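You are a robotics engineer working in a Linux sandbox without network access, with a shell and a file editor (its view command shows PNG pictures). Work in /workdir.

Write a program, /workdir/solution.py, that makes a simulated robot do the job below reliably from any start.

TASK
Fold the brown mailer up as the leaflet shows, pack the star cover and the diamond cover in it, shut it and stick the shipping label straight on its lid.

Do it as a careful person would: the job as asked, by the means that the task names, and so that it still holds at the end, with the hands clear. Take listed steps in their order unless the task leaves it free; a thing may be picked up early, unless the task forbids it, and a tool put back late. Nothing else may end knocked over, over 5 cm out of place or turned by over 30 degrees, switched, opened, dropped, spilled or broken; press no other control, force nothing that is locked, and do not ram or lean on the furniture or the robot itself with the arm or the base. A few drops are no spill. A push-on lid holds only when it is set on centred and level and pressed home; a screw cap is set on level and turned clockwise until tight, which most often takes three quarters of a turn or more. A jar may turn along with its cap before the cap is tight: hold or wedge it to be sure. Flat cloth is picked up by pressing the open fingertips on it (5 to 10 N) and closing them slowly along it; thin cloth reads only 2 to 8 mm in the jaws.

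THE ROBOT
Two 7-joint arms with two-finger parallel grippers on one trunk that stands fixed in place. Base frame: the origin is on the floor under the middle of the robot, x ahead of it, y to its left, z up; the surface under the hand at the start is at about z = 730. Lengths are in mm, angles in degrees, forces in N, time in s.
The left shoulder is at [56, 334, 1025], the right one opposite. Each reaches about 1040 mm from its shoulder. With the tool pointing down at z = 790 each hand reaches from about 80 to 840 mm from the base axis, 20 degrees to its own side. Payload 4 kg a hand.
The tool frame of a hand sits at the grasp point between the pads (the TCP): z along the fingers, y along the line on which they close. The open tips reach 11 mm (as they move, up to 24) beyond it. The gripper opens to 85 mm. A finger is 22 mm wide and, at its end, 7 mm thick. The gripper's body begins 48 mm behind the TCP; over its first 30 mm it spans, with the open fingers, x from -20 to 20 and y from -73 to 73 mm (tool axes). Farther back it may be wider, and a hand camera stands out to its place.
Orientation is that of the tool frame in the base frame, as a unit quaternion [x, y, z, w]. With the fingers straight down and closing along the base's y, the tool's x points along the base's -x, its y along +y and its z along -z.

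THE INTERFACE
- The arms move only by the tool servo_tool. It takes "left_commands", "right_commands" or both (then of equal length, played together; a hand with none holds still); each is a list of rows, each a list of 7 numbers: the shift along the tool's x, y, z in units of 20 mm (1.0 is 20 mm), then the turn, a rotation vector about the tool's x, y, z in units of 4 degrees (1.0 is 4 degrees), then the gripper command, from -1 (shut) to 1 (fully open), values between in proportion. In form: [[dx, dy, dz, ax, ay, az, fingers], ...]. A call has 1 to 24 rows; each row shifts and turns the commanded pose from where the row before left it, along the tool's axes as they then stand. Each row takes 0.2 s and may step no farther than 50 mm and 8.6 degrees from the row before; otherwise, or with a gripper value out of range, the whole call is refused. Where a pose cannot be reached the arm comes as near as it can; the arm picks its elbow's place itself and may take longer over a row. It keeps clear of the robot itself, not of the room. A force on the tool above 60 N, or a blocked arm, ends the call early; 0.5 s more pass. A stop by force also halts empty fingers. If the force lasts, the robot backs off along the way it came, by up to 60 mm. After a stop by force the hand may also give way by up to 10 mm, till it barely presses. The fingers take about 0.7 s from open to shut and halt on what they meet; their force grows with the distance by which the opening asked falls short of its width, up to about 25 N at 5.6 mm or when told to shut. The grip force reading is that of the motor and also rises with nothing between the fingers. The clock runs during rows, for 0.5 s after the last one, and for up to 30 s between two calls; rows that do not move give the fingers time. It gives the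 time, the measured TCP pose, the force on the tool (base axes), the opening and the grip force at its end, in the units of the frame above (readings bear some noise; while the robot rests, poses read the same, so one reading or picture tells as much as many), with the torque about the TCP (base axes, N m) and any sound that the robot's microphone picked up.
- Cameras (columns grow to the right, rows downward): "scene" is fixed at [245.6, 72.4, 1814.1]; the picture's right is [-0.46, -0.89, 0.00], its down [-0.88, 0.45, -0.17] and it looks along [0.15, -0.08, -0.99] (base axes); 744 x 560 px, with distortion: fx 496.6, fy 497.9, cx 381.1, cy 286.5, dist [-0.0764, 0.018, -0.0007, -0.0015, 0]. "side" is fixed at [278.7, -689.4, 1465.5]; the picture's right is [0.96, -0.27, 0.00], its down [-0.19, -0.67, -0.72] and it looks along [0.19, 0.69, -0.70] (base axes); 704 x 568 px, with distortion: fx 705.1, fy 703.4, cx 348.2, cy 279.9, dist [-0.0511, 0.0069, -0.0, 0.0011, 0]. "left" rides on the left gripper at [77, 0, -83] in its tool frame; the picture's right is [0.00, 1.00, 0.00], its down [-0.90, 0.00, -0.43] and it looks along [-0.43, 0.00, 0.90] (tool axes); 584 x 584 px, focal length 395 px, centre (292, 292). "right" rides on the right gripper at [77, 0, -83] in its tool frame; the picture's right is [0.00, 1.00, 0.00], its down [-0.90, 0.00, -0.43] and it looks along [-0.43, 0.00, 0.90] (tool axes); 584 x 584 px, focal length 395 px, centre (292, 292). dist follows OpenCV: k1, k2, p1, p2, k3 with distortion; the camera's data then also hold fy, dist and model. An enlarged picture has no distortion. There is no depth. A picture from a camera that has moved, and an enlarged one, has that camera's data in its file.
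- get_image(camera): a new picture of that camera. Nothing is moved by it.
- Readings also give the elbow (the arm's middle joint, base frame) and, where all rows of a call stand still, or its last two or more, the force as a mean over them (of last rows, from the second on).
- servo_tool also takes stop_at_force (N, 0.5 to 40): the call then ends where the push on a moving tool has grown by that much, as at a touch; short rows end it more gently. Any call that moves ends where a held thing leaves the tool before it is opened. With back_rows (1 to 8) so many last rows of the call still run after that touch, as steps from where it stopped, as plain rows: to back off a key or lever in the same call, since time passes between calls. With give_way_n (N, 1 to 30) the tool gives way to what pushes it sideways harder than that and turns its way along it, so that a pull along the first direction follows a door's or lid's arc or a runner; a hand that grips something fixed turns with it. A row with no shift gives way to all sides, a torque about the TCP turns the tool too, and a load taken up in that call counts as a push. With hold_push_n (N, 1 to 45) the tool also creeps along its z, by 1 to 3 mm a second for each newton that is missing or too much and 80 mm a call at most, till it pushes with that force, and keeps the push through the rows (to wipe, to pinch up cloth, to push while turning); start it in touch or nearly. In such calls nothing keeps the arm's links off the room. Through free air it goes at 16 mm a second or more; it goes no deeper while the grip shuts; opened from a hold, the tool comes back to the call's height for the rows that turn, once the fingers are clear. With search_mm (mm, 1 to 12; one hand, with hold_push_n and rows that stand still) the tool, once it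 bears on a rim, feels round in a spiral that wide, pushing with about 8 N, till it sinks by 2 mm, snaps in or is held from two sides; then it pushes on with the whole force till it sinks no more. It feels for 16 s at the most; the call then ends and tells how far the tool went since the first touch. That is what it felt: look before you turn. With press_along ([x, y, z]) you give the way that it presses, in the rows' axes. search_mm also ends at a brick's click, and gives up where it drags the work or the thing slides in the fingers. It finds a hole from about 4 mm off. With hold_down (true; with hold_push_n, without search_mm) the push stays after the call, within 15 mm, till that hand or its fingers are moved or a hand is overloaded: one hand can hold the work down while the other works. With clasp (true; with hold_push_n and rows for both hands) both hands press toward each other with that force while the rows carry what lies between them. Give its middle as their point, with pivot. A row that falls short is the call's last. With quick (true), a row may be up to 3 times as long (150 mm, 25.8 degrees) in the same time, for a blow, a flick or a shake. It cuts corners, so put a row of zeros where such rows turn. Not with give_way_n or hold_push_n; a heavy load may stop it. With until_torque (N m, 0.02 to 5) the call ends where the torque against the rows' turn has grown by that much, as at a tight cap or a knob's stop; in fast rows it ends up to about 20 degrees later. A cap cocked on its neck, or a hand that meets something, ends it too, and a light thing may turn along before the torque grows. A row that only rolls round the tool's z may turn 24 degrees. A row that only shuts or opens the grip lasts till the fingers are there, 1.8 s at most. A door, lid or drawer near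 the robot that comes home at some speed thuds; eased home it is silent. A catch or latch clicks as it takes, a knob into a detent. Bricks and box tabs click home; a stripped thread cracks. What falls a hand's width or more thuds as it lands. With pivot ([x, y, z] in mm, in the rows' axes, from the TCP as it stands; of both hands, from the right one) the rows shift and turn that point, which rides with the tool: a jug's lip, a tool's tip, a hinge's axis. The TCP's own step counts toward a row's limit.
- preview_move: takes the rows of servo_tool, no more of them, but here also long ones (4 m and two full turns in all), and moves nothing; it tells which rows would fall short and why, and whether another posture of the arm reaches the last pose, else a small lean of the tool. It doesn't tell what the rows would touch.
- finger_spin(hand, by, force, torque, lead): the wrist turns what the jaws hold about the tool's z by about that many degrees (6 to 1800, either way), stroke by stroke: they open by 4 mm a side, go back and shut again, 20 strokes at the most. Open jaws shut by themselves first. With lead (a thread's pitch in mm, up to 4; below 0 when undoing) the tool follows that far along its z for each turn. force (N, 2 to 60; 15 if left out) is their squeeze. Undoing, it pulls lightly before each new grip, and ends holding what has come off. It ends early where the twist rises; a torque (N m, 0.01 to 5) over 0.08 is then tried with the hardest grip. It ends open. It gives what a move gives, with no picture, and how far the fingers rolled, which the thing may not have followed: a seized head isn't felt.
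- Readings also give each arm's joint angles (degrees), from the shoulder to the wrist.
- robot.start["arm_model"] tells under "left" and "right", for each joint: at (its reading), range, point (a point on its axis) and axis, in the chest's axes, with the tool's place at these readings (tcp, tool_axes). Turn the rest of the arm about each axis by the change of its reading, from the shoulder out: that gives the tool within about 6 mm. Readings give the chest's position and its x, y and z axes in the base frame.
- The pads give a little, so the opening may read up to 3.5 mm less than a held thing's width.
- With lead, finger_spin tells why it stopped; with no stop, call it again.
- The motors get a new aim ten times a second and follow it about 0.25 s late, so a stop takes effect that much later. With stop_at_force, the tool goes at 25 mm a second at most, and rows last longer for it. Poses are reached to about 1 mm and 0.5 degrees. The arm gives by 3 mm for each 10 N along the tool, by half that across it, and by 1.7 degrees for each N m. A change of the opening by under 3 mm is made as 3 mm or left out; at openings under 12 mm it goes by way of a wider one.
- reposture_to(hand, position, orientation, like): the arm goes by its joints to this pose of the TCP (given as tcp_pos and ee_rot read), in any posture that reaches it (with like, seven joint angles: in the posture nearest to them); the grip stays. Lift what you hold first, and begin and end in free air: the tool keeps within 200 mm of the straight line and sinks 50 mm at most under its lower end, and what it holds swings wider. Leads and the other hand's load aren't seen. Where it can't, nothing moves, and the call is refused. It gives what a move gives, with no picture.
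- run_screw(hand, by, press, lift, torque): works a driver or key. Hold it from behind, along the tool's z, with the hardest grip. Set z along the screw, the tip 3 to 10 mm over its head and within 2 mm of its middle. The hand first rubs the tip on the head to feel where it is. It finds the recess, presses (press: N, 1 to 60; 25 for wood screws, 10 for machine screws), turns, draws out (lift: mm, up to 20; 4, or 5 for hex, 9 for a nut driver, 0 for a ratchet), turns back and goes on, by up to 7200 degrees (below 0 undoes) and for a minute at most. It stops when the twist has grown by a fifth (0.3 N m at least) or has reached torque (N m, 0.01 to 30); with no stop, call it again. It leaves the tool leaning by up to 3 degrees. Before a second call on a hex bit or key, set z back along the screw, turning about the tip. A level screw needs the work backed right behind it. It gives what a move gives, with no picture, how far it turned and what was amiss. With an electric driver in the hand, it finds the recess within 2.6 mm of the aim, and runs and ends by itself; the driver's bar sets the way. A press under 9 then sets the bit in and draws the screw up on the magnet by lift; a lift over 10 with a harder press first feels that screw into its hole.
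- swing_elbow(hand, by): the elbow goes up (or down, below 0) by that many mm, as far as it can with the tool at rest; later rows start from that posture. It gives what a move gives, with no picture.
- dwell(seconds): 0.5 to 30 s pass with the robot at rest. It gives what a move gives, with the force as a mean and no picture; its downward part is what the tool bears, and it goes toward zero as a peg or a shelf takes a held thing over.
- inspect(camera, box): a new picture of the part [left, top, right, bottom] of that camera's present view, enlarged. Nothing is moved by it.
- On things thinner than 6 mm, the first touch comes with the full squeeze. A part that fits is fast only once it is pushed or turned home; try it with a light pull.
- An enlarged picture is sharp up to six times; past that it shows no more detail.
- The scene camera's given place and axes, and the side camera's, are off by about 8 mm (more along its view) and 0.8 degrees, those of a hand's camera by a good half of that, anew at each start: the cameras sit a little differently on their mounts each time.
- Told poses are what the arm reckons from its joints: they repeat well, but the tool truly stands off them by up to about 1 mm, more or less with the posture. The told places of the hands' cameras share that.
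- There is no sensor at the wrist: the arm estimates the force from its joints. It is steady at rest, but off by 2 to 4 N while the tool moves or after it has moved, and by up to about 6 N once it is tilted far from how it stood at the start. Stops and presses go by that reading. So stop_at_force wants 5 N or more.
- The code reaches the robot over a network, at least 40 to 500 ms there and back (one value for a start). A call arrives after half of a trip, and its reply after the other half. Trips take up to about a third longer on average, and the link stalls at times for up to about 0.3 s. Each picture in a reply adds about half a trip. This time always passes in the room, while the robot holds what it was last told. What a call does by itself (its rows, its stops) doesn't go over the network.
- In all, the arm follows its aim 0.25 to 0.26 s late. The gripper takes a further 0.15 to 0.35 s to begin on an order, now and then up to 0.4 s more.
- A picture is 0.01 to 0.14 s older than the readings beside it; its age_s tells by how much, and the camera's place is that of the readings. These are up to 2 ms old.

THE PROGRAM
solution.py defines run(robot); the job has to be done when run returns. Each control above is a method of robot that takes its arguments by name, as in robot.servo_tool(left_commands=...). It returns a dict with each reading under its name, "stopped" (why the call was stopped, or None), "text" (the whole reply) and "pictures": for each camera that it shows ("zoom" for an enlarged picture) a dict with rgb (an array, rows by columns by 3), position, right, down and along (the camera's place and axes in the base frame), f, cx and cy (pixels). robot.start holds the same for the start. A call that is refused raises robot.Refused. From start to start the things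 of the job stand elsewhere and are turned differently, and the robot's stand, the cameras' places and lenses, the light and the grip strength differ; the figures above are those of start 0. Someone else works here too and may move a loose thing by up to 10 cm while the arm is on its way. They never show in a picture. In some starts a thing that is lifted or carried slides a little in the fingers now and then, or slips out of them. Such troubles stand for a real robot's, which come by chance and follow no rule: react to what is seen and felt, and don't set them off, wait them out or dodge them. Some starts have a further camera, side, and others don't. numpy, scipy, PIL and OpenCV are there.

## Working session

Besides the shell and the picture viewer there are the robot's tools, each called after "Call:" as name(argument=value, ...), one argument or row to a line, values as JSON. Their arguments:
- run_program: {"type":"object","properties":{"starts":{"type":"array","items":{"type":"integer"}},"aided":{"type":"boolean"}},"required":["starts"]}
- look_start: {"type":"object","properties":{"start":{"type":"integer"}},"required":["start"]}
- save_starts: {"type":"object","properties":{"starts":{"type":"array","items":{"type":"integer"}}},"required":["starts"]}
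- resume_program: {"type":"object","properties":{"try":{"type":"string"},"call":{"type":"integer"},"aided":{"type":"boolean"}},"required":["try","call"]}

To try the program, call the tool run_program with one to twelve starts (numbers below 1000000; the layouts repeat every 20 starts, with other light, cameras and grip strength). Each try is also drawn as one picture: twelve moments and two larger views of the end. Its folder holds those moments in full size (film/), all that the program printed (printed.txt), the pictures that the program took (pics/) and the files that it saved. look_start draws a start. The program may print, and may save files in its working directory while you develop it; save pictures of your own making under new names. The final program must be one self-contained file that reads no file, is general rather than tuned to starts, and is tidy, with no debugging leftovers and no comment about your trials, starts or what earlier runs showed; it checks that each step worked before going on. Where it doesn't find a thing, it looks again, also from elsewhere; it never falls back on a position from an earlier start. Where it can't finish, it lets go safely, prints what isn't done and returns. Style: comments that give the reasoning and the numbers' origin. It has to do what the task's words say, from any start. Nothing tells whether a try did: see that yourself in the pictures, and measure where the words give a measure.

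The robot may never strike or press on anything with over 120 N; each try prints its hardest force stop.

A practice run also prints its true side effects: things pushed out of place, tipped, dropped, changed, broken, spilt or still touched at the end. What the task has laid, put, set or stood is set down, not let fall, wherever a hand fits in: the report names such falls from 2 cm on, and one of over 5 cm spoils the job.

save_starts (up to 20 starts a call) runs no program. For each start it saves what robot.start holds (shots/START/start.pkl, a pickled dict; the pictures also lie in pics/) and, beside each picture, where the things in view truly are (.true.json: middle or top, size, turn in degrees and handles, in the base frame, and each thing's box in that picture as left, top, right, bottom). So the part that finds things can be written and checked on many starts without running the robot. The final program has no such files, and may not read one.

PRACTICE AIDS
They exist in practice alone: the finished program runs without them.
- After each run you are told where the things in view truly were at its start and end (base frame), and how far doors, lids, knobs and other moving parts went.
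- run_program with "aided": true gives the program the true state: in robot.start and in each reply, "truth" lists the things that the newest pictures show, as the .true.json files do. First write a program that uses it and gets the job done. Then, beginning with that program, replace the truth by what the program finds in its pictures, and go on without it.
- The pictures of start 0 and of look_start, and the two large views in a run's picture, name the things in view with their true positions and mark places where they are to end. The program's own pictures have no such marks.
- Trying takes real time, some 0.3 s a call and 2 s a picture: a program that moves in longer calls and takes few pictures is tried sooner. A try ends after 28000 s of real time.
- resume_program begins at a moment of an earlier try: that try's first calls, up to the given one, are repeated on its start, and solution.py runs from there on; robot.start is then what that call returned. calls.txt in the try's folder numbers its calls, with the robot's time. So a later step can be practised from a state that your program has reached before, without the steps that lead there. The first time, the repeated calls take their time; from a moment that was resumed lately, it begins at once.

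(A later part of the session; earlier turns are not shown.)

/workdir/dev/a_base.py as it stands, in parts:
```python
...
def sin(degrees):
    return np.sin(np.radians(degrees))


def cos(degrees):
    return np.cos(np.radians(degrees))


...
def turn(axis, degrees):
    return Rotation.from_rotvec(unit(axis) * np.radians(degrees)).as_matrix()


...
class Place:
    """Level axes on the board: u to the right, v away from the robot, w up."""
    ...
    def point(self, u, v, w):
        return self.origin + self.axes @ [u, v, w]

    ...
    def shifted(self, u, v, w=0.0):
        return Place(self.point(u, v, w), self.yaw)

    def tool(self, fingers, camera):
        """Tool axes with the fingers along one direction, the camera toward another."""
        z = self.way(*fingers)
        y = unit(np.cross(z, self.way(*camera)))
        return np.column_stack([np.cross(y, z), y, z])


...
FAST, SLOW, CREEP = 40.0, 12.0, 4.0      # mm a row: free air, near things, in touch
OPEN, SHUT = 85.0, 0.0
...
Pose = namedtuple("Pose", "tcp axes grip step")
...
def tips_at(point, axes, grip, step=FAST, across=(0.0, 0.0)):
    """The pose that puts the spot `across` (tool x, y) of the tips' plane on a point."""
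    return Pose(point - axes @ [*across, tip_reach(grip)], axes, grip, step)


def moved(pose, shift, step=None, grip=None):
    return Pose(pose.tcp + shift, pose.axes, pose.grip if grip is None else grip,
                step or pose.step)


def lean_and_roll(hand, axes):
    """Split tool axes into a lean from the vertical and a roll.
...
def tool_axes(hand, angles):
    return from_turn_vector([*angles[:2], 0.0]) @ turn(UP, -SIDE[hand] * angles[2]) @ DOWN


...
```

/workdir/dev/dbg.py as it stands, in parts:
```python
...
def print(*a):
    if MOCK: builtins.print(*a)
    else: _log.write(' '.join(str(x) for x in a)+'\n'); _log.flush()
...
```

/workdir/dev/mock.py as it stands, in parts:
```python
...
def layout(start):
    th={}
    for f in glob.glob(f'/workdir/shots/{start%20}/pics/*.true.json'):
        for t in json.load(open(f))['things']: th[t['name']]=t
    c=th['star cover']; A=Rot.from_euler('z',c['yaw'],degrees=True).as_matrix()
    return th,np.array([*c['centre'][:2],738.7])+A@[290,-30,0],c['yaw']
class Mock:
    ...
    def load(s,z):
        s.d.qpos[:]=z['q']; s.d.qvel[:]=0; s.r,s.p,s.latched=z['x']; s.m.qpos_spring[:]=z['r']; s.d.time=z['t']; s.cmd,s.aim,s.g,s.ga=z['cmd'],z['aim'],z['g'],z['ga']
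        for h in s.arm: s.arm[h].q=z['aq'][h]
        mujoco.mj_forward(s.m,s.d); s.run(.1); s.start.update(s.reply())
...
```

```bash
cd /workdir/dev; cat mock.py
```

```text
"""Rough local stand-in for the robot and mailer (own model, for path checks only)."""
import numpy as np, mujoco, pickle, json, glob, cv2
from scipy.spatial.transform import Rotation as Rot
from scipy.spatial import ConvexHull
T=1.45
def mir(p): return [(-u,v) for u,v in p]
def flp(p): return [(u,-v) for u,v in p]
def sym(p): return p+mir(p)[::-1]
EAR=[(100,60.4),(148,60.4),(152.3,64.8),(152.3,102.2),(128,116.1),(100,117.9)]
WING=[(92,122.4),(101,123.6),(109,127.3),(119.5,134.8),(132.3,149.1),(145.8,169.6),(145.8,205.4),(92,225.3)]
def band(u0,u1,h0,h1): return [(u0,-h0),(u1,-h1),(u1,h1),(u0,h0)]
PAN={'floor':(None,None,None,band(-103.3,103.3,57.4,57.4)),
 'front wall':('floor',(0,-57.4),(-1,0),sym([(100,-57.4),(100,-120.4)])),
 'back wall':('floor',(0,57.4),(1,0),sym([(100,57.4),(100,120.4)])),
 'lid':('back wall',(0,120.4),(1,0),sym([(92,120.4),(92,231.9)])),
 'tuck flap':('lid',(0,231.9),(1,0),sym([(87.5,231.9),(87.5,267.6),(86,274.5),(81.6,281.2),(73.4,286.4),(66.5,287.8)]))}
for n,s in(('right',1),('left',-1)):
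    f=(lambda p:p) if s>0 else mir
    PAN[n+' front ear']=('front wall',(s*100,-90),(0,-s),f(flp(EAR)))
    PAN[n+' back ear']=('back wall',(s*100,90),(0,-s),f(EAR))
    PAN[n+' lid wing']=('lid',(s*92,175),(0,-s),f(WING))
    PAN[n+' outer wall']=('floor',(s*103.3,0),(0,-s),f(band(103.3,166.3,58.4,58.6)))
    PAN[n+' wall top']=(n+' outer wall',(s*166.3,0),(0,-s),f(band(166.3,173.1,54.6,54.3)))
    PAN[n+' inner wall']=(n+' wall top',(s*173.1,0),(0,-s),f(band(173.1,233.3,54.3,51.5)))
LEN={'front wall':200,'back wall':200,'lid':184,'tuck flap':175,'ear':58,'wing':103,'outer wall':115,'top':185,'inner wall':185}
def S(a): return ' '.join(f'{x/1000:.6f}' for x in np.ravel(a))
def ext(p,x0,x1=None): return [(s*(x0 if x1 is None else x1[i]),y,z) for i,(y,z) in enumerate(p) for s in(1,-1)]
def cyl(r,z0,z1,n=12): return [(r*np.cos(a),r*np.sin(a),z) for a in np.arange(n)*2*np.pi/n for z in(z0,z1)]
def box(x0,x1,y0,y1,z0,z1): return [(x,y,z) for x in(x0,x1) for y in(y0,y1) for z in(z0,z1)]
class Arm:
    def __init__(s,m,chest):
        s.at=np.radians(m['at']); s.lo,s.hi=np.radians(m['range']).T; s.pt=np.array(m['point'])+chest; s.ax=np.array(m['axis']); s.ax/=np.linalg.norm(s.ax,axis=1)[:,None]
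        s.tcp=np.array(m['tcp'])+chest; s.R0=Rot.from_matrix(np.array(m['tool_axes']).T).as_matrix(); s.q=s.at.copy()
        s.K=[np.array([[0,-a[2],a[1]],[a[2],0,-a[0]],[-a[1],a[0],0]]) for a in s.ax]
    def fk(s,q):
        R=np.eye(3); t=np.zeros(3); P=[]; A=[]
        for i in range(7):
            P.append(R@s.pt[i]+t); A.append(R@s.ax[i]); d=q[i]-s.at[i]
            Q=np.eye(3)+np.sin(d)*s.K[i]+(1-np.cos(d))*s.K[i]@s.K[i]; t=t+R@(s.pt[i]-Q@s.pt[i]); R=R@Q
        return R@s.tcp+t,R@s.R0,np.array(P),np.array(A)
    def ik(s,p,R,q=None,it=25):
        q=(s.q if q is None else q).copy()
        for k in range(it):
            p0,R0,P,A=s.fk(q); e=np.r_[(p-p0)/300,Rot.from_matrix(R@R0.T).as_rotvec()]
            if np.abs(e).max()<3e-4: break
            J=np.vstack([np.cross(A,p0-P).T/300,A.T]); free=np.ones(7)
            for _ in range(3):
                Jf=J*free; dq=Jf.T@np.linalg.solve(Jf@Jf.T+2e-3*np.eye(6),e)
                bad=((q<=s.lo+1e-6)&(dq<0))|((q>=s.hi-1e-6)&(dq>0))
                if not bad.any(): break
                free[bad]=0
            q=np.clip(q+dq*min(1,.2/np.abs(dq).max()),s.lo,s.hi)
        return q,np.linalg.norm(e[:3])*300,np.degrees(np.linalg.norm(e[3:]))
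def segdist(a,b,c,d):
    t=np.linspace(0,1,15)[:,None]; A=a+(b-a)*t; B=c+(d-c)*t
    return np.sqrt(((A[:,None]-B[None])**2).sum(2).min())
def layout(start):
    th={}
    for f in glob.glob(f'/workdir/shots/{start%20}/pics/*.true.json'):
        for t in json.load(open(f))['things']: th[t['name']]=t
    c=th['star cover']; A=Rot.from_euler('z',c['yaw'],degrees=True).as_matrix()
    return th,np.array([*c['centre'][:2],738.7])+A@[290,-30,0],c['yaw']
class Mock:
    class Refused(Exception): pass
    def __init__(s,start=3,mu_card=.4,mu_side=.4,mu_pad=.8,mu_board=.35,k=1.,keep=.6,seed=0,err=0.,verbose=True):
        s.verbose=verbose; s.rng=np.random.default_rng(seed); s.keep=keep
        st=pickle.load(open(f'/workdir/shots/{start%20}/start.pkl','rb')); th,O,yaw=layout(start); s.O=O; s.yaw=yaw
        s.arm={h:Arm(st['arm_model'][h],np.array(st['chest position'])) for h in('left','right')}
        meshes=[]; s.verts={}
        def G(name,v,rgb,mu,pri,ct,ca,mass=None,extra=''):
            meshes.append(f'<mesh name="{name}" vertex="{S(v)}"/>')
            return f'<geom name="{name}" type="mesh" mesh="{name}" rgba="{rgb} 1" friction="{mu} 0.004 0.0001" priority="{pri}" contype="{ct}" conaffinity="{ca}" '+(f'mass="{mass}"' if mass else 'density="140"')+f' {extra}/>'
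        def panel(n):
            par,pv,ax,poly=PAN[n]; x=''
            if par:
                L=[v for kk,v in LEN.items() if n.endswith(kk)][0]; kk=.42*L/200*k
                x+=f'<joint name="{n}" pos="{S([*pv,0])}" axis="{ax[0]} {ax[1]} 0" range="-60 175" stiffness="{kk*7}" damping="{kk*.03}" armature="3e-5" solreflimit=".004 1" solimplimit=".95 .99 .001"/>'
            polys=[poly]
            if n=='floor':
                polys=[band(-94.4,94.4,57.4,57.4)]
                for sg in(1,-1):
                    polys+=[band(sg*98.9,sg*103.3,57.4,57.4)]+[[(sg*94.4,a),(sg*98.9,a),(sg*98.9,b),(sg*94.4,b)] for a,b in((-57.4,-42),(-18,18),(42,57.4))]
            for i,p in enumerate(polys): x+=G(n+('' if i==0 else f'#{i}'),[(u,v,w) for u,v in p for w in(-T,T)],'.72 .53 .3',mu_card,0,1,15)
            if n.endswith('inner wall'):
                sg=np.sign(pv[0])
                for v in(-30,30): x+=f'<body pos="{S([sg*235.2,v,0])}"><joint type="slide" axis="{sg} 0 0" range="-.003 0" stiffness="500" damping="3" armature=".01"/><geom name="{n} tab#{v}" type="capsule" fromto="0 -.008 0 0 .008 0" size=".0008" mass=".0002" friction=".2" priority="1" contype="1" conaffinity="1"/></body>'
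            for c in PAN:
                if PAN[c][0]==n: x+=f'<body name="{c}">{panel(c)}</body>'
            return x
        def hand(h,ct,ca):
            c=h[0].upper()+'.'; g=lambda n,v,rgb='.25 .25 .25',mu=mu_side,mass=.01,extra='':G(c+n,v,rgb,mu,2,ct,ca,mass,extra)
            x='<freejoint/><inertial pos="0 0 0" mass="2" diaginertia=".02 .02 .02"/>'
            x+=g('palm',ext([(22,-49),(43,-85),(37,-108),(-37,-108),(-43,-85),(-22,-49)],13))+g('base',cyl(38,-165,-104))+g('wrist',cyl(42,-340,-165),'.9 .9 .9')
            x+=g('block',box(-56,-32,-16,16,-125,-86))+g('cam',np.array(box(-14,14,-14,14,-28,0))@Rot.from_euler('y',-25.5,degrees=True).as_matrix().T+[77,0,-85])+g('vision',box(36,72,-46,46,-172,-148),'.9 .9 .9')
            for sg in(1,-1):
                t='+' if sg>0 else '-'; M=lambda v:np.array(v)*[1,sg,1]
                x+=f'<body name="{c}link{t}" pos="{S([0,sg*13.2,-77.5])}" gravcomp="1"><joint name="{c}a{t}" axis="{-sg} 0 0" armature=".004" damping=".5" range="-5.5 40.3" solreflimit=".004 1" solimplimit=".99 .999 .001"/>'+g('link'+t,ext([(-6,-5),(6,-5),(6,62),(-6,62)],0,[19.5,19.5,14,14]))
                x+=f'<body pos="0 0 .0575" gravcomp="1"><joint name="{c}b{t}" axis="{-sg} 0 0" armature=".002"/>'
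                x+=g('pad'+t,M(box(-10,10,-7.7,-6,7,42.5)+box(-9,9,-7,-6,44,44.5)),'.1 .1 .1',mu_pad,extra='condim="4"')+g('finger'+t,M(box(-11,11,-6.2,-.7,7,44.5)),'.55 .55 .55')
                x+=g('follower'+t,M(ext([(-6,0),(-1,38),(4.5,38),(5.5,33),(24,-5),(18,-12.5),(-4,-5)],0,[13,7,7,7,13,13,13])))+'</body></body>'
                x+=f'<body name="{c}coupler{t}" pos="0 {sg*.06} -.08" euler="1 0 0" gravcomp="1">'+g('coupler'+t,box(-16,16,-6,6,-5,54))+'</body>'
            return f'<body name="{h}" gravcomp="1" pos="{S(st[h+"_tcp_pos"])}" quat="{" ".join(map(str,np.roll(st[h+"_ee_rot"],1)))}">{x}</body>'
        W=lambda n,v,rgb:G(n,v,rgb,mu_board,1,8,7)
        m=th['brown mailer']
        world=f'<body pos="{S(O)}" euler="0 0 {yaw}">'+W('board',box(-450,450,-140,310,-8.7,0),'.93 .93 .9')+W('table',box(-800,800,-150,620,-40,-8.7),'.9 .85 .6')+W('feeder',box(275,395,2,120,0,74),'.2 .22 .25')+W('label',box(285,385,-22,70,74.5,75),'1 1 1')+W('leaflet',[(u,v,w) for u in(-225,225) for v,w in((350,-9),(490,262),(560,-9))],'.8 .85 .9')+'</body>'
        world+=W('plate',box(-150,160,-465,465,720,740),'.2 .2 .2')+W('mast',np.array(cyl(25,740,1700))+[-10,0,0],'.2 .2 .2')
        world+=f'<body name="floor" pos="{S([*m["centre"][:2],738.7+T])}" euler="0 0 {m["yaw"]}"><freejoint/>{panel("floor")}</body>'
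        for n in('star cover','diamond cover'):
            world+=f'<body name="{n}" pos="{S([*th[n]["centre"][:2],748.3])}" euler="0 0 {th[n]["yaw"]}"><freejoint/>'+G(n,box(-27,27,-80,80,-9.5,9.5),'.3 .4 .7',.6,0,1,15,.06)+'</body>'
        world+=hand('left',2,13)+hand('right',4,11)
        eq=''.join(f'<joint joint1="{c}.b{t}" joint2="{c}.a{t}" polycoef="0 -1 0 0 0" solref=".004 1" solimp=".99 .999 .001"/>' for c in'LR' for t in'+-')+''.join(f'<joint joint1="{c}.a+" joint2="{c}.a-" solref=".004 1" solimp=".99 .999 .001"/>' for c in'LR')
        s.m=mujoco.MjModel.from_xml_string(f'<mujoco><option timestep=".002" integrator="implicitfast" cone="elliptic" impratio="10" noslip_iterations="3"/><default><geom solref=".004 1" solimp=".95 .99 .001"/></default><asset>{"".join(meshes)}</asset><worldbody>{world}</worldbody><equality>{eq}</equality><actuator><position joint="L.a+" kp="60" forcerange="-2.9 2.9"/><position joint="R.a+" kp="60" forcerange="-2.9 2.9"/></actuator></mujoco>')
        s.d=mujoco.MjData(s.m); s.names=[n for n in PAN if n!='floor']; s.qa=np.array([s.m.joint(n).qposadr[0] for n in s.names])
        s.cmd={h:(np.array(st[h+'_tcp_pos']),Rot.from_quat(st[h+'_ee_rot']).as_matrix()) for h in s.arm}; s.aim={h:[s.cmd[h][0].copy(),np.roll(st[h+'_ee_rot'],1)] for h in s.arm}
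        s.bias={h:s.rng.normal(0,err,3) for h in s.arm}
        s.g={h:85. for h in s.arm}; s.ga=dict(s.g); s.bid={h:s.m.body(h).id for h in s.arm}
        for c in'LR':
            for t in'+-': s.d.joint(f'{c}.a{t}').qpos=np.arcsin(37/57.5); s.d.joint(f'{c}.b{t}').qpos=-np.arcsin(37/57.5)
        s.gn=[s.m.geom(i).name.split('#')[0] for i in range(s.m.ngeom)]
        s.r=np.zeros(len(s.qa)); s.p=s.r.copy(); s.latched=set(); s.sound=''
        s.touch={}; s.warn={}; s.frames=[]; s.hull={}; s.qlog=[]; s.film=None
        mujoco.mj_forward(s.m,s.d); s.run(.2); s.start=dict(st); s.start.update(s.reply())
    def pose(s,h): b=s.bid[h]; return s.d.xpos[b]*1000-s.bias[h],s.d.xmat[b].reshape(3,3).copy()
    def width(s,h): return 2*(5.5+57.5*np.sin(s.d.joint(h[0].upper()+'.a+').qpos[0]))
    def force(s,h):
        p,R=s.pose(h); return -R@(np.array([2.2,2.2,2.3])*(R.T@(s.aim[h][0]-p)))
    def run(s,t,goal=None):
        n=int(round(t/.01)); c0=dict(s.cmd); d=s.d; m=s.m; e=np.zeros(3); Q={}
        for h in s.arm:
            q0=np.roll(Rot.from_matrix(c0[h][1]).as_quat(),1); q1=np.roll(Rot.from_matrix((goal or c0).get(h,c0[h])[1]).as_quat(),1)
            q0*=np.sign(q0@s.aim[h][1]); q1*=np.sign(q1@q0); Q[h]=(q0,q1,(goal or c0).get(h,c0[h])[0])
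            c=h[0].upper(); a=d.joint(c+'.a+').qpos[0]; F=np.array([13.2+57.5*np.sin(a)+18,-77.5+57.5*np.cos(a)-6.5]); dr=(np.arcsin(37/57.5)-a)
            Dp=np.array([30.6+31.5*np.cos(dr)+3.76*np.sin(dr),-83.5+31.5*np.sin(dr)-3.76*np.cos(dr)])+[1.5,-2]; an=np.arctan2(*(F-Dp))
            for sg,tt in((1,'+'),(-1,'-')):
                b=m.body(f'{c}.coupler{tt}'); b.pos[:]=[0,sg*Dp[0]/1000,Dp[1]/1000]; b.quat[:]=[np.cos(an/2),-sg*np.sin(an/2),0,0]; b.sameframe[:]=0
        for i in range(n):
            f=(i+1)/n
            for h in s.arm:
                q0,q1,p1=Q[h]; A=s.aim[h]; A[0]+=(c0[h][0]+(p1-c0[h][0])*f-A[0])*.1; A[1]=A[1]+(q0+(q1-q0)*f-A[1])*.1; A[1]/=np.sqrt(A[1]@A[1])
                b=s.bid[h]; v=m.body_dofadr[b]; mujoco.mju_subQuat(e,A[1],d.xquat[b])
                d.qfrc_applied[v:v+3]=-s.force(h); d.qfrc_applied[v+3:v+6]=34*e; m.dof_damping[v:v+3]=130; m.dof_damping[v+3:v+6]=1.6
                s.ga[h]+=np.clip(s.g[h]-s.ga[h],-1.2,1.2); j=d.joint(h[0].upper()+'.a+'); w=2*(5.5+57.5*np.sin(j.qpos[0]))
                d.ctrl[int(h=='right')]=np.arcsin((s.ga[h]/2-5.5)/57.5)
            mujoco.mj_step(m,d,5)
            q=d.qpos[s.qa]; r=s.r; s.p=np.clip(s.p,q-.009,q+.009); Y=np.radians(15)
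            sg=np.sign(q); q=q*sg; r=np.clip(r*sg,np.maximum(s.keep*(q-Y),0),q); r+=np.where(q-r>Y,np.maximum(s.keep*q-r,0)*.01/6,0); s.r=r*sg; m.qpos_spring[s.qa]=(s.r+6*s.p)/7
            if i%5==4:
                ff=np.zeros(6); acc={}
                for kk,(g1,g2) in enumerate(d.contact.geom):
                    a,b=s.gn[g1],s.gn[g2]
                    if a[1]=='.' or b[1]=='.':
                        mujoco.mj_contactForce(m,d,kk,ff); key=(a,b) if a[1]=='.' else (b,a); key=(key[0][:5].replace('.','')+key[0][-1]*(key[0][-1] in '+-'),key[1]); acc[key]=acc.get(key,0)+ff[0]
                for key,v in acc.items(): s.touch[key]=max(s.touch.get(key,0),v)
        for sd in('left','right'):
            a,b,c=[np.degrees(d.joint(f'{sd} {n}').qpos[0]) for n in('outer wall','wall top','inner wall')]
            if sd not in s.latched and a>87 and b>78 and b+c>177: s.latched.add(sd); s.sound='heard: click, click'
            if sd in s.latched:
                for n in('outer wall','wall top','inner wall'): m.joint(f'{sd} {n}').range[:]=np.radians([89.5,90.5])
                for n in('front wall','back wall'): m.joint(n).range[0]=np.radians(88.5)
        if goal: s.cmd.update(goal)
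        if s.film is not None: s.film.append((s.d.geom_xpos.copy(),s.d.geom_xmat.copy(),f'{s.d.time:.1f}'))
    def kin(s,goal):
        for h,(p,R) in goal.items():
            a=s.arm[h]; a.q,ep,er=a.ik(p,R)
            if ep>2 or er>1: s.warn[h+' SHORT']=f'{ep:.0f}mm {er:.0f}deg q={np.degrees(a.q).round()}'
        P={h:s.arm[h].fk(s.arm[h].q)[2] for h in s.arm}; L,R=P['left'],P['right']
        s.qlog.append((s.d.time,np.degrees(s.arm['left'].q),np.degrees(s.arm['right'].q)))
        dd=min(segdist(L[i],L[j],R[k],R[l]) for i,j in((3,5),(5,6)) for k,l in((3,5),(5,6)))
        if dd<115: s.warn['ARMS CLOSE']=min(round(dd),s.warn.get('ARMS CLOSE',999))
        for h in P:
            z=min(P[h][3][2],P[h][5][2])
            if z<800: s.warn[h+' LOW']=round(z)
        if np.linalg.norm(s.cmd['left'][0]-s.cmd['right'][0])<300:
            ids=[[i for i,n in enumerate(s.gn) if n[:2]==c and n[2:6] in('base','bloc','cam','visi','coup','foll','wris')] for c in('L.','R.')]
            dd,i,j=min((mujoco.mj_geomDistance(s.m,s.d,i,j,.03,None),i,j) for i in ids[0] for j in ids[1])
            if dd<.02 and dd*1000<s.warn.get('HANDS CLOSE',(99,))[0]: s.warn['HANDS CLOSE']=(round(dd*1000),s.gn[i],s.gn[j])
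    def truth(s):
        out=[]
        for n,b in(('brown mailer','floor'),('star cover',)*2,('diamond cover',)*2):
            B=s.d.body(b); R=B.xmat.reshape(3,3)
            out.append(dict(name=n,centre=(B.xpos*1000).round(1).tolist(),yaw=round(float(np.degrees(np.arctan2(R[1,0],R[0,0]))),1),tilt=round(float(np.degrees(np.arccos(min(1,R[2,2])))))))
        out+=[dict(name='brown mailer '+n,now=round(float(np.degrees(q)),1)) for n,q in zip(s.names,s.d.qpos[s.qa])]
        A=Rot.from_euler('z',s.yaw,degrees=True).as_matrix()
        return out+[dict(name='white work board',centre=(s.O+A@[0,85,-4.5]).tolist(),yaw=s.yaw),dict(name='shipping label',centre=(s.O+A@[335,24,75]).tolist(),yaw=s.yaw)]
    def reply(s,stopped=None):
        r=dict(stopped=stopped,text=s.sound,time_s=s.d.time,truth=s.truth()); s.sound=''
        for h in s.arm:
            p,R=s.pose(h); r.update({h+'_tcp_pos':p.round(1).tolist(),h+'_ee_rot':Rot.from_matrix(R).as_quat().tolist(),h+'_contact_force':s.force(h).round(1).tolist(),h+'_gripper_width':round(max(0,s.width(h)),1),h+'_joint angles':np.degrees(s.arm[h].q).round(1).tolist()})
        return r
    def servo_tool(s,left_commands=None,right_commands=None,stop_at_force=None):
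        rows={h:r for h,r in(('left',left_commands),('right',right_commands)) if r}; n=len(next(iter(rows.values()))); assert n<=24; F0={h:s.force(h) for h in rows}
        for i in range(n):
            goal={}
            for h in rows:
                r=np.array(rows[h][i],float); assert np.linalg.norm(r[:3])<=2.5 and (np.linalg.norm(r[3:6])<=2.15 or (abs(r[5])<=6 and not r[:5].any())) and abs(r[6])<=1,r
                p,R=s.cmd[h]; goal[h]=(p+R@r[:3]*20,R@Rot.from_rotvec(np.radians(r[3:6]*4)).as_matrix()); s.g[h]=(r[6]+1)*42.5-(3 if r[6]==-1 else 0)
            s.kin(goal); s.run(.2,goal)
            for h in rows:
                F=s.force(h)
                if np.linalg.norm(F)>110 or (stop_at_force and np.linalg.norm(F-F0[h])>stop_at_force+3):
                    s.cmd[h]=s.pose(h); s.run(.5); return s.reply(f'stopped in row {i+1} ({h} hand): the force on the tool '+('changed by as much as was asked' if stop_at_force else 'passed its limit'))
        s.run(.5); return s.reply()
    def reposture_to(s,hand,position,orientation,like=None):
        a=s.arm[hand]; R=Rot.from_quat(orientation).as_matrix(); a.q,_,_=a.ik(np.array(position),R,np.radians(like) if like is not None else None,200); g={hand:(np.array(position,float),R)}
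        s.kin(g); s.run(3,g); s.run(.5); return s.reply()
    def dwell(s,seconds): s.run(seconds); return s.reply()
    def get_image(s,camera): return dict(text='',truth=s.truth(),pictures={})
    def inspect(s,camera,box): return dict(text='',truth=s.truth(),pictures={})
    def report(s):
        t=' '.join(f'{a}/{"".join(w[0] for w in b.split()) if b in PAN and " " in b else b}:{v:.0f}' for (a,b),v in sorted(s.touch.items()) if v>.3 and not (a[1:4]=='pad' and v>20) and not (b=='floor' and a[1:4]=='fin')); w=s.warn; s.touch={}; s.warn={}
        return (f'\n      touch {t}' if t and s.verbose else '')+(f'\n      WARN {w}' if w else '')
    def snap(s,tag=''): s.frames.append((s.d.geom_xpos.copy(),s.d.geom_xmat.copy(),tag))
    def draw(s,fr,az=30,el=30,half=200,at=(0,20,70),size=440):
        X,Rm,tag=fr; A=Rot.from_euler('z',s.yaw+az,degrees=True).as_matrix(); c=s.O+Rot.from_euler('z',s.yaw,degrees=True).apply(at); e=np.radians(el)
        V=np.array([A[:,0],-(A[:,1]*np.sin(e)+A[:,2]*np.cos(e)),A[:,1]*np.cos(e)-A[:,2]*np.sin(e)]); k=size/2/half
        im=np.full((size,size,3),235,np.uint8); Z=np.full((size,size),1e9); ID=np.zeros((size,size),int); yy,xx=np.mgrid[:size,:size]
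        for g in range(s.m.ngeom):
            if s.m.geom_type[g]!=7 or s.gn[g]=='mast': continue
            if g not in s.hull:
                i=s.m.geom_dataid[g]; v=s.m.mesh_vert[s.m.mesh_vertadr[i]:][:s.m.mesh_vertnum[i]].astype(float); H=ConvexHull(v); s.hull[g]=(v,H.simplices,H.equations[:,:3])
            v,F,N=s.hull[g]; R=Rm[g].reshape(3,3); P=((v@R.T+X[g])*1000-c)@V.T*k+[size/2,size/2,0]; N=N@R.T@V.T
            for f,n in zip(F,N):
                if n[2]>-1e-3: continue
                t=P[f]; x0,y0=np.clip(np.floor(t[:,:2].min(0)),0,size).astype(int); x1,y1=np.clip(np.ceil(t[:,:2].max(0))+1,0,size).astype(int)
                if x1<=x0 or y1<=y0: continue
                mk=np.zeros((y1-y0,x1-x0),np.uint8); cv2.fillConvexPoly(mk,((t[:,:2]-[x0,y0])*16).round().astype(np.int32),1,8,4); sl=np.s_[y0:y1,x0:x1]
                z=np.clip(t[0,2]-(n[0]*(xx[sl]-t[0,0])+n[1]*(yy[sl]-t[0,1]))/n[2],t[:,2].min(),t[:,2].max()); ok=(mk>0)&(z<Z[sl])
                Z[sl][ok]=z[ok]; ID[sl][ok]=g+1; im[sl][ok]=np.clip(s.m.geom_rgba[g,2::-1]*255*(.7+.35*(n@[-.4,-.65,-.65])),0,255)
        ed=(ID!=np.roll(ID,1,0))|(ID!=np.roll(ID,1,1)); im[ed]=im[ed]//2
        cv2.putText(im,tag,(3,14),0,.5,(0,0,255),1); return im
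    def sheet(s,frames=None,cols=4,path='/tmp/a.png',**k):
        ims=[s.draw(f,**k) for f in (frames or s.frames)]; ims+=[ims[0]*0]*(-len(ims)%cols if len(ims)>cols else 0)
        cv2.imwrite(path,np.vstack([np.hstack(ims[i:i+cols]) for i in range(0,len(ims),cols)]))
    def save(s): return dict(x=(s.r,s.p,s.latched),q=s.d.qpos.copy(),r=s.m.qpos_spring.copy(),t=s.d.time,cmd=s.cmd,aim=s.aim,g=s.g,ga=s.ga,aq={h:a.q for h,a in s.arm.items()})
    def load(s,z):
        s.d.qpos[:]=z['q']; s.d.qvel[:]=0; s.r,s.p,s.latched=z['x']; s.m.qpos_spring[:]=z['r']; s.d.time=z['t']; s.cmd,s.aim,s.g,s.ga=z['cmd'],z['aim'],z['g'],z['ga']
        for h in s.arm: s.arm[h].q=z['aq'][h]
        mujoco.mj_forward(s.m,s.d); s.run(.1); s.start.update(s.reply())
if __name__=='__main__':
    import time; r=Mock(3); t=time.time(); r.servo_tool(right_commands=[[0,0,1,0,0,0,-1]]*8); print(time.time()-t,r.d.time,r.reply()['right_tcp_pos'],r.width('right'),r.report()); r.snap('a'); r.sheet(half=450,size=700)
```

```bash
cd /workdir; ls runs | tail -5; ls runs/033_*/ runs/033_*/pics; cat runs/033_*/log.txt
```

```text
029_start3
030_start3
031_start3
032_start3
033_start3
runs/033_start3/:
calls.txt
film
film.png
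log.txt
pics
printed.txt
solution.py
stage10.txt
stage11.txt
stage8.txt
stage9.txt

runs/033_start3/pics:
171_left.json
171_left.png
172_side.json
172_side.png
173_zoom.json
173_zoom.png
175_right.json
175_right.png
[77 216s] turned l:d-2,0,1 F0,-4,0 w3.1 r:d0,2,2 F1,3,6 w9.5 fw=91 llw=119 lwt=94 rfe=90 riw=89 row=90 rwt=91 M=[491,-13,740]-91t0 
[80 225s] left l:d-1,1,1 F-3,1,-2 w59.8 r:d0,1,2 F0,2,5 w9.5 bw=90 llw=65 low=90 M=[491,-13,741]-91t0 
[81 228s] astride l:d-1,1,1 F-4,1,-1 w31.3 r:d0,0,2 F0,1,7 w9.5 liw=86 llw=136 l=-4 M=[490,-14,742]-91t1 
[82 231s] deep l:d-1,0,1 F-2,0,-2 w15.0 r:d-1,0,2 F0,1,7 w9.5 llw=159 
[83 234s] wing l:d-2,1,1 F-3,1,-2 w39.4 r:d-1,1,2 F0,2,8 w9.5 llw=88 M=[490,-13,741]-91t0 
[86 242s] side held l:d0,0,3 F-3,0,5 w9.5 lfe=90 fw~=91 M=[491,-13,740]-91t0 
[92 267s] turned l:d1,0,3 F-2,0,3 w9.5 r:d-2,0,0 F2,-1,0 w2.7 l=-1 rlw=119 M=[492,-14,741]-91t0 
[95 278s] left l:d1,0,3 F-2,-2,2 w9.5 r:d0,0,-1 F-3,2,1 w59.8 rlw=65 
[96 281s] astride l:d0,0,3 F-2,0,5 w9.5 r:d0,-1,0 F-1,0,-1 w31.3 l=-3 rlw=137 M=[491,-13,742]-91t1 
[97 284s] deep l:d0,0,3 F-2,-1,4 w9.5 r:d-1,0,-1 F-2,2,-2 w16.3 rlw=156 
[98 286s] wing l:d0,0,3 F-1,-2,3 w9.5 r:d-1,0,-1 F0,4,-1 w40.5 l=-10 rlw=86 M=[491,-14,741]-91t0 
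--- stage 8 ends at call 98
[101 297s] creased l:d1,0,3 F0,-1,5 w9.5 r:d-1,0,3 F3,-2,8 w2.7 bw=88 l=-34 tf=100 M=[492,-14,741]-91t0 
[105 310s] flap free l:d1,0,3 F-1,-2,4 w9.5 r:d-1,0,-1 F1,1,1 w29.9 bw=90 l=-15 tf=56 
--- stage 9 ends at call 107
[109 320s] cover held l:d-2,0,1 F-3,-3,2 w54.1 M=[492,-13,740]-91t0 
[111 328s] cover down l:d-1,0,-1 F-1,-3,0 w54.1 M=[492,-13,741]-91t0 
[113 333s] cover left l:d-2,0,-1 F0,-3,0 w60.5 M=[495,-13,740]-91t0 
{'star cover': ([493.0, -11.0, 751.0], -1.0), 'diamond cover': ([477.0, 350.0, 748.0], -90.0)}
[115 339s] cover held l:d-2,0,-1 F-2,-1,3 w54.1  
[117 347s] cover down l:d-1,0,-2 F-2,0,0 w54.1  
[119 351s] cover left l:d-2,0,-2 F-2,0,1 w60.5 M=[497,-13,740]-91t0 
{'star cover': ([494.0, -11.0, 751.0], -1.0), 'diamond cover': ([496.0, -11.0, 770.0], -1.0)}
--- stage 10 ends at call 119
[121 360s] pulled l:d-1,0,-2 F0,-2,-1 w60.5 r:d-1,1,1 F-2,-1,4 w75.1 l=51 rlw=88 tf=58 M=[530,-13,740]-90t0 
[123 367s] flap bent l:d2,1,-1 F3,-1,-1 w0.0 r:d-2,0,0 F-3,0,5 w42.8 l=48 tf=121 M=[495,-17,740]-89t0 
[124 369s] flap in l:d1,1,-1 F1,0,0 w0.0 r:d-1,0,0 F1,0,4 w43.2 l=64 M=[493,-17,740]-89t0 
[125 372s] home l:d-1,0,-2 F-3,-3,-1 w0.0 r:d2,1,4 F4,0,10 w61.9 fw=89 l=91 tf=88 M=[490,-18,740]-90t0 
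[127 381s] let go l:d-1,0,-1 F-2,-2,-1 w0.0 r:d-2,0,-3 F1,0,-1 w60.5  
[131 384s] end l:d-1,-1,-1 F-1,-1,-2 w85.3 r:d-2,0,-2 F0,1,2 w60.5 fw~=89 
--- stage 11 ends at call 133
```

View /workdir/runs/033_start3/pics/175_right.png

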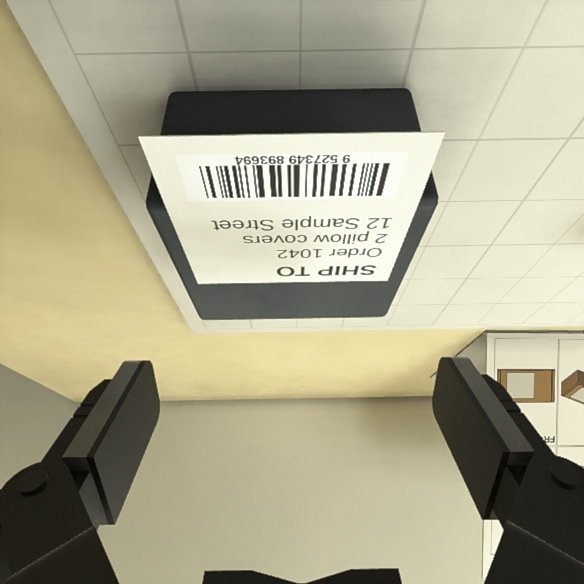

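View /workdir/start0/pics/000_scene.png

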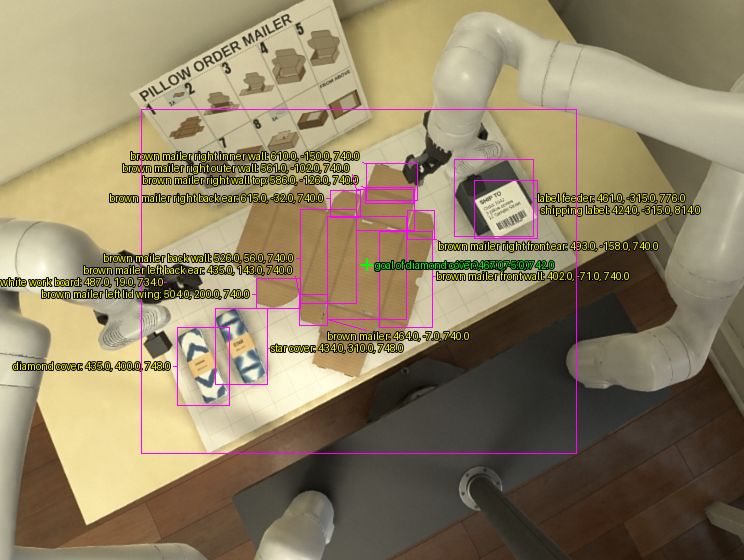

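```bash
cd /workdir/dev; cat >> c_steps.py <<'E'


# ---------------------------------------------------------------- the label

LABEL_U, LABEL_V = 50.0, 46.0     # half its width and half its length


def label_pinch(place, slope, grip=SHUT, step=SLOW, shift=(0, 0, 0), out=0.0):
    """The pose that holds the label's near right corner from the side, its near end raised by `slope`."""
    tilt = turn((-1, 0, 0), slope)
    axes = place.tool(tilt @ [-cos(15), sin(15), 0], tilt @ [0, CAMSIDE, 0])
    spot = np.array([LABEL_U - 20, 10 - LABEL_V, 0]) + shift
    return moved(tips_at(place.point(*spot), axes, SHUT, step), -out * axes[:, 2], grip=grip)
CAMSIDE=-1
E
cat > ik1.py <<'E'
import sys,pickle; from mock import *
G={'MOCK':True}; exec(''.join(open(f).read() for f in('a_base.py','c_steps.py')),G); globals().update({k:v for k,v in G.items() if k[0]!='_' and k not in('Arm',)})
np.set_printoptions(precision=0,suppress=True,linewidth=200)
for cs in(-1,1):
  G['CAMSIDE']=cs
  for s in (2,3,4,7,12):
    st=pickle.load(open(f'/workdir/shots/{s}/start.pkl','rb')); th,O,yaw=layout(s); B=Place(O,yaw)
    a=Arm(st['arm_model']['right'],np.array(st['chest position']))
    if s==2 and cs==-1: print(st['arm_model']['right']['range'])
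    L=B.shifted(335,24,75); W=B.shifted(-14+18,np.clip(480-O[0],-60,50),66)
    last=Pose(a.tcp,a.R0,0,40); out=[]
    for p in [label_pinch(L,0,shift=(0,0,80),out=50),label_pinch(L,0,out=40),label_pinch(L,0),label_pinch(L,30,shift=(0,0,90)),label_pinch(W,30,shift=(0,0,90)),label_pinch(W,40,shift=(0,0,20))]:
        b=lean_and_roll('right',last.axes); e=lean_and_roll('right',p.axes); worst=0
        for f in np.linspace(0,1,25):
            a.q,ep,er=a.ik(last.tcp+(p.tcp-last.tcp)*f,tool_axes('right',b+(e-b)*f)); worst=max(worst,ep,er)
        last=p; out.append(f'{np.degrees(a.q)} {worst:.0f}')
    print(cs,s,out[1],out[2],out[4],out[5])
E
python3 ik1.py
```

```text
[[-175.0, 175.0], [-126.0, 126.0], [-175.0, 175.0], [2.0, 145.0], [-175.0, 175.0], [-117.0, 117.0], [-175.0, 175.0]]
-1 2 [-109.  126.  -89.   99.   36.   87.  175.] 1 [-109.  126.  -85.  105.   37.   79.  175.] 1 [-48.  92. -61. 143.  41. -23. 130.] 0 [-51. 102. -56. 137.  43. -16. 128.] 0
-1 3 [ -92.  126. -102.   83.   37.   90.  175.] 0 [-91. 126. -97.  88.  37.  82. 175.] 0 [-57. 100. -75. 128.  47.   5. 121.] 0 [-58. 107. -70. 123.  46.   9. 121.] 0
-1 4 [ -65.   89.  -13.   46.  -45.  115. -130.] 0 [ -63.   86.  -13.   56.  -45.  109. -126.] 0 [ -45.   59.  -17.  122.  -67.   69. -125.] 0 [ -42.   68.  -13.  117.  -66.   68. -130.] 0
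-1 7 [ -74.  126. -110.   72.   41.   86.  175.] 0 [ -73.  126. -106.   77.   40.   79.  175.] 0 [-51.  98. -74. 126.  54.  -0. 113.] 0 [-52. 106. -71. 121.  53.   6. 113.] 0
-1 12 [-103.  126.  -85.  105.   38.   72.  175.] 0 [-100.  126.  -81.  109.   39.   65.  175.] 0 [-36.  93. -67. 135.  32. -26. 133.] 0 [-38. 102. -63. 129.  33. -19. 131.] 0
1 2 [-54.  77.  15. 101. -47. 103.  98.] 0 [-51.  77.  13. 107. -49.  98. 101.] 0 [  -4.   63.    1.  145. -101.   88.   88.] 0 [  -4.   73.    1.  139. -101.   87.   82.] 0
1 3 [-65.  79. -14.  84. -41.  94.  69.] 0 [-63.  79. -15.  89. -43.  89.  71.] 0 [-31.  63. -27. 129. -90.  58.  69.] 0 [-29.  72. -23. 124. -88.  57.  64.] 0
1 4 [ -41.   89.   61.  142.  -50.  117. -175.] 325 [ -51.   98.   53.  136.  -52.  117. -175.] 305 [ -20.  126.  172.  124.   80.  117. -118.] 109 [ -25.  126.  175.  119.   81.  117. -122.] 150
1 7 [-49.  81.  -6.  73. -57.  99.  65.] 0 [-47.  80.  -8.  78. -59.  95.  67.] 0 [-18.  60. -17. 127. -97.  69.  68.] 0 [-16.  69. -15. 122. -95.  67.  63.] 0
1 12 [-52.  76.   4. 107. -52.  91.  94.] 0 [-49.  76.   1. 111. -56.  87.  97.] 0 [  -2.   61.  -15.  136. -114.   76.   81.] 0 [  -2.   71.  -14.  130. -112.   74.   75.] 0
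```

```bash
cd /workdir/dev; cat > ik2.py <<'E'
import sys,pickle; from mock import *
np.set_printoptions(precision=0,suppress=True,linewidth=200)
I=lambda a:','.join(str(int(round(x))) for x in a)
for s in range(20):
    st=pickle.load(open(f'/workdir/shots/{s}/start.pkl','rb'))
    print(s,*[f"{h[0]} {I(st[h+'_joint angles'])} @{I(st[h+'_tcp_pos'])}" for h in('left','right')],I(st['chest position']),I(st['arm_model']['right']['point'][1]),list(st['pictures'])[3:], I(st['pictures']['scene']['position']),st['pictures']['scene']['rgb'].shape[:2],round(st['pictures']['scene']['f']),st['pictures']['left']['rgb'].shape[0],round(st['pictures']['left']['f']))
print({k:(np.round(v,2).tolist()) for k,v in st['arm_model']['right'].items()})
print([ (k,type(v).__name__) for k,v in st['pictures']['scene'].items()])
E
python3 ik2.py
```

```text
0 l -41,37,-77,83,36,88,145 @497,321,1044 r -11,33,-47,85,25,73,141 @511,-185,982 0,0,1025 59,-335,0 ['side'] 246,72,1814 (560, 744) 497 584 395
1 l -41,40,-73,82,38,86,150 @521,347,1024 r 18,25,-23,80,10,77,138 @454,-73,1027 0,0,1025 62,-335,0 ['side'] 605,12,1828 (560, 744) 466 584 395
2 l 138,-47,83,92,47,94,126 @471,270,1033 r 11,20,-26,77,9,85,143 @445,-114,1084 0,0,1025 61,-335,0 ['side'] 230,133,1820 (560, 744) 566 584 395
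3 l -10,31,-44,85,22,73,144 @509,192,986 r 0,35,-40,77,22,76,140 @526,-134,988 0,0,1025 60,-335,0 ['side'] 306,61,1810 (560, 744) 504 584 395
4 l 22,27,-20,80,9,74,137 @457,55,1006 r 42,35,78,94,-35,80,-139 @490,-372,999 0,0,1025 64,-334,0 ['side'] 382,-256,1812 (560, 744) 382 584 395
5 l 14,20,-22,79,7,83,144 @446,114,1074 r -36,39,-65,83,36,80,150 @533,-331,993 0,0,1025 57,-334,0 ['side'] 202,-39,1787 (560, 744) 533 584 395
6 l 15,21,-23,76,8,85,143 @449,104,1083 r -46,39,-88,93,39,86,136 @452,-302,1032 0,0,1025 56,-334,0 ['side'] 572,-215,1840 (560, 744) 488 584 395
7 l -8,23,-31,86,12,74,156 @491,231,1022 r 9,23,-33,82,13,79,138 @448,-101,1043 0,0,1025 61,-335,0 ['side'] 398,-84,1809 (560, 744) 580 584 395
8 l -3,20,-22,83,7,79,161 @489,237,1051 r -30,33,-68,88,31,80,140 @485,-246,1019 0,0,1025 57,-335,0 ['side'] 17,-134,2078 (560, 744) 711 584 395
9 l 0,33,-40,73,21,81,142 @525,139,1024 r -25,27,-54,89,22,75,149 @481,-252,1015 0,0,1025 58,-335,0 ['side'] 211,-34,1767 (560, 744) 521 584 395
10 l -22,21,-44,87,15,78,157 @475,265,1045 r -3,32,-41,76,20,80,143 @521,-154,1020 0,0,1025 60,-335,0 ['side'] 346,3,1831 (560, 744) 537 584 395
11 l -6,32,-42,80,22,76,142 @517,167,998 r -41,31,-79,84,31,90,143 @464,-284,1080 0,0,1025 56,-334,0 ['side'] 172,-153,1766 (560, 744) 507 584 395
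12 l 7,30,46,80,-21,80,-142 @517,497,1020 r 21,28,-21,85,10,69,137 @456,-61,976 0,0,1025 62,-335,0 ['side'] 81,99,1752 (560, 744) 625 584 395
13 l -10,26,-41,80,17,80,149 @504,206,1042 r -15,31,-52,82,24,79,143 @505,-200,1020 0,0,1025 59,-335,0 ['side'] 112,134,2147 (560, 744) 680 584 395
14 l -28,21,-51,83,16,84,157 @468,275,1079 r 5,33,-33,72,18,79,143 @529,-123,1013 0,0,1025 60,-335,0 ['side'] 281,192,1798 (560, 744) 419 584 395
15 l 41,22,67,84,-20,87,-155 @476,359,1085 r 10,24,-31,83,12,77,138 @449,-99,1033 0,0,1025 61,-335,0 ['side'] 358,-91,1811 (560, 744) 485 584 395
16 l -28,25,-58,82,21,84,150 @478,258,1069 r -25,33,-63,86,30,79,140 @493,-228,1013 0,0,1025 58,-335,0 ['side'] 309,-391,2092 (560, 744) 711 584 395
17 l -44,41,-73,86,39,82,150 @512,362,998 r 10,36,-29,74,17,74,141 @534,-99,976 0,0,1025 61,-335,0 ['side'] 259,141,1831 (560, 744) 487 584 395
18 l -26,21,-66,88,18,84,140 @418,193,1078 r -21,31,-57,84,26,79,143 @496,-222,1024 0,0,1025 58,-335,0 ['side'] 128,-66,1789 (560, 744) 594 584 395
19 l 34,28,63,89,-25,78,-148 @498,381,1019 r -2,34,-41,78,22,76,141 @524,-145,993 0,0,1025 60,-335,0 ['side'] 276,-32,1827 (560, 744) 462 584 395Traceback (most recent call last):
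  File "/workdir/dev/ik2.py", line 7, in <module>
    print({k:(np.round(v,2).tolist()) for k,v in st['arm_model']['right'].items()})
              ~~~~~~~~^^^^^
    return _wrapfunc(a, 'round', decimals=decimals, out=out)
    return _wrapit(obj, method, *args, **kwds)
    result = getattr(arr, method)(*args, **kwds)
numpy._core._exceptions._UFuncOutputCastingError: Cannot cast ufunc 'multiply' output from dtype('float64') to dtype('bool') with casting rule 'same_kind'
```

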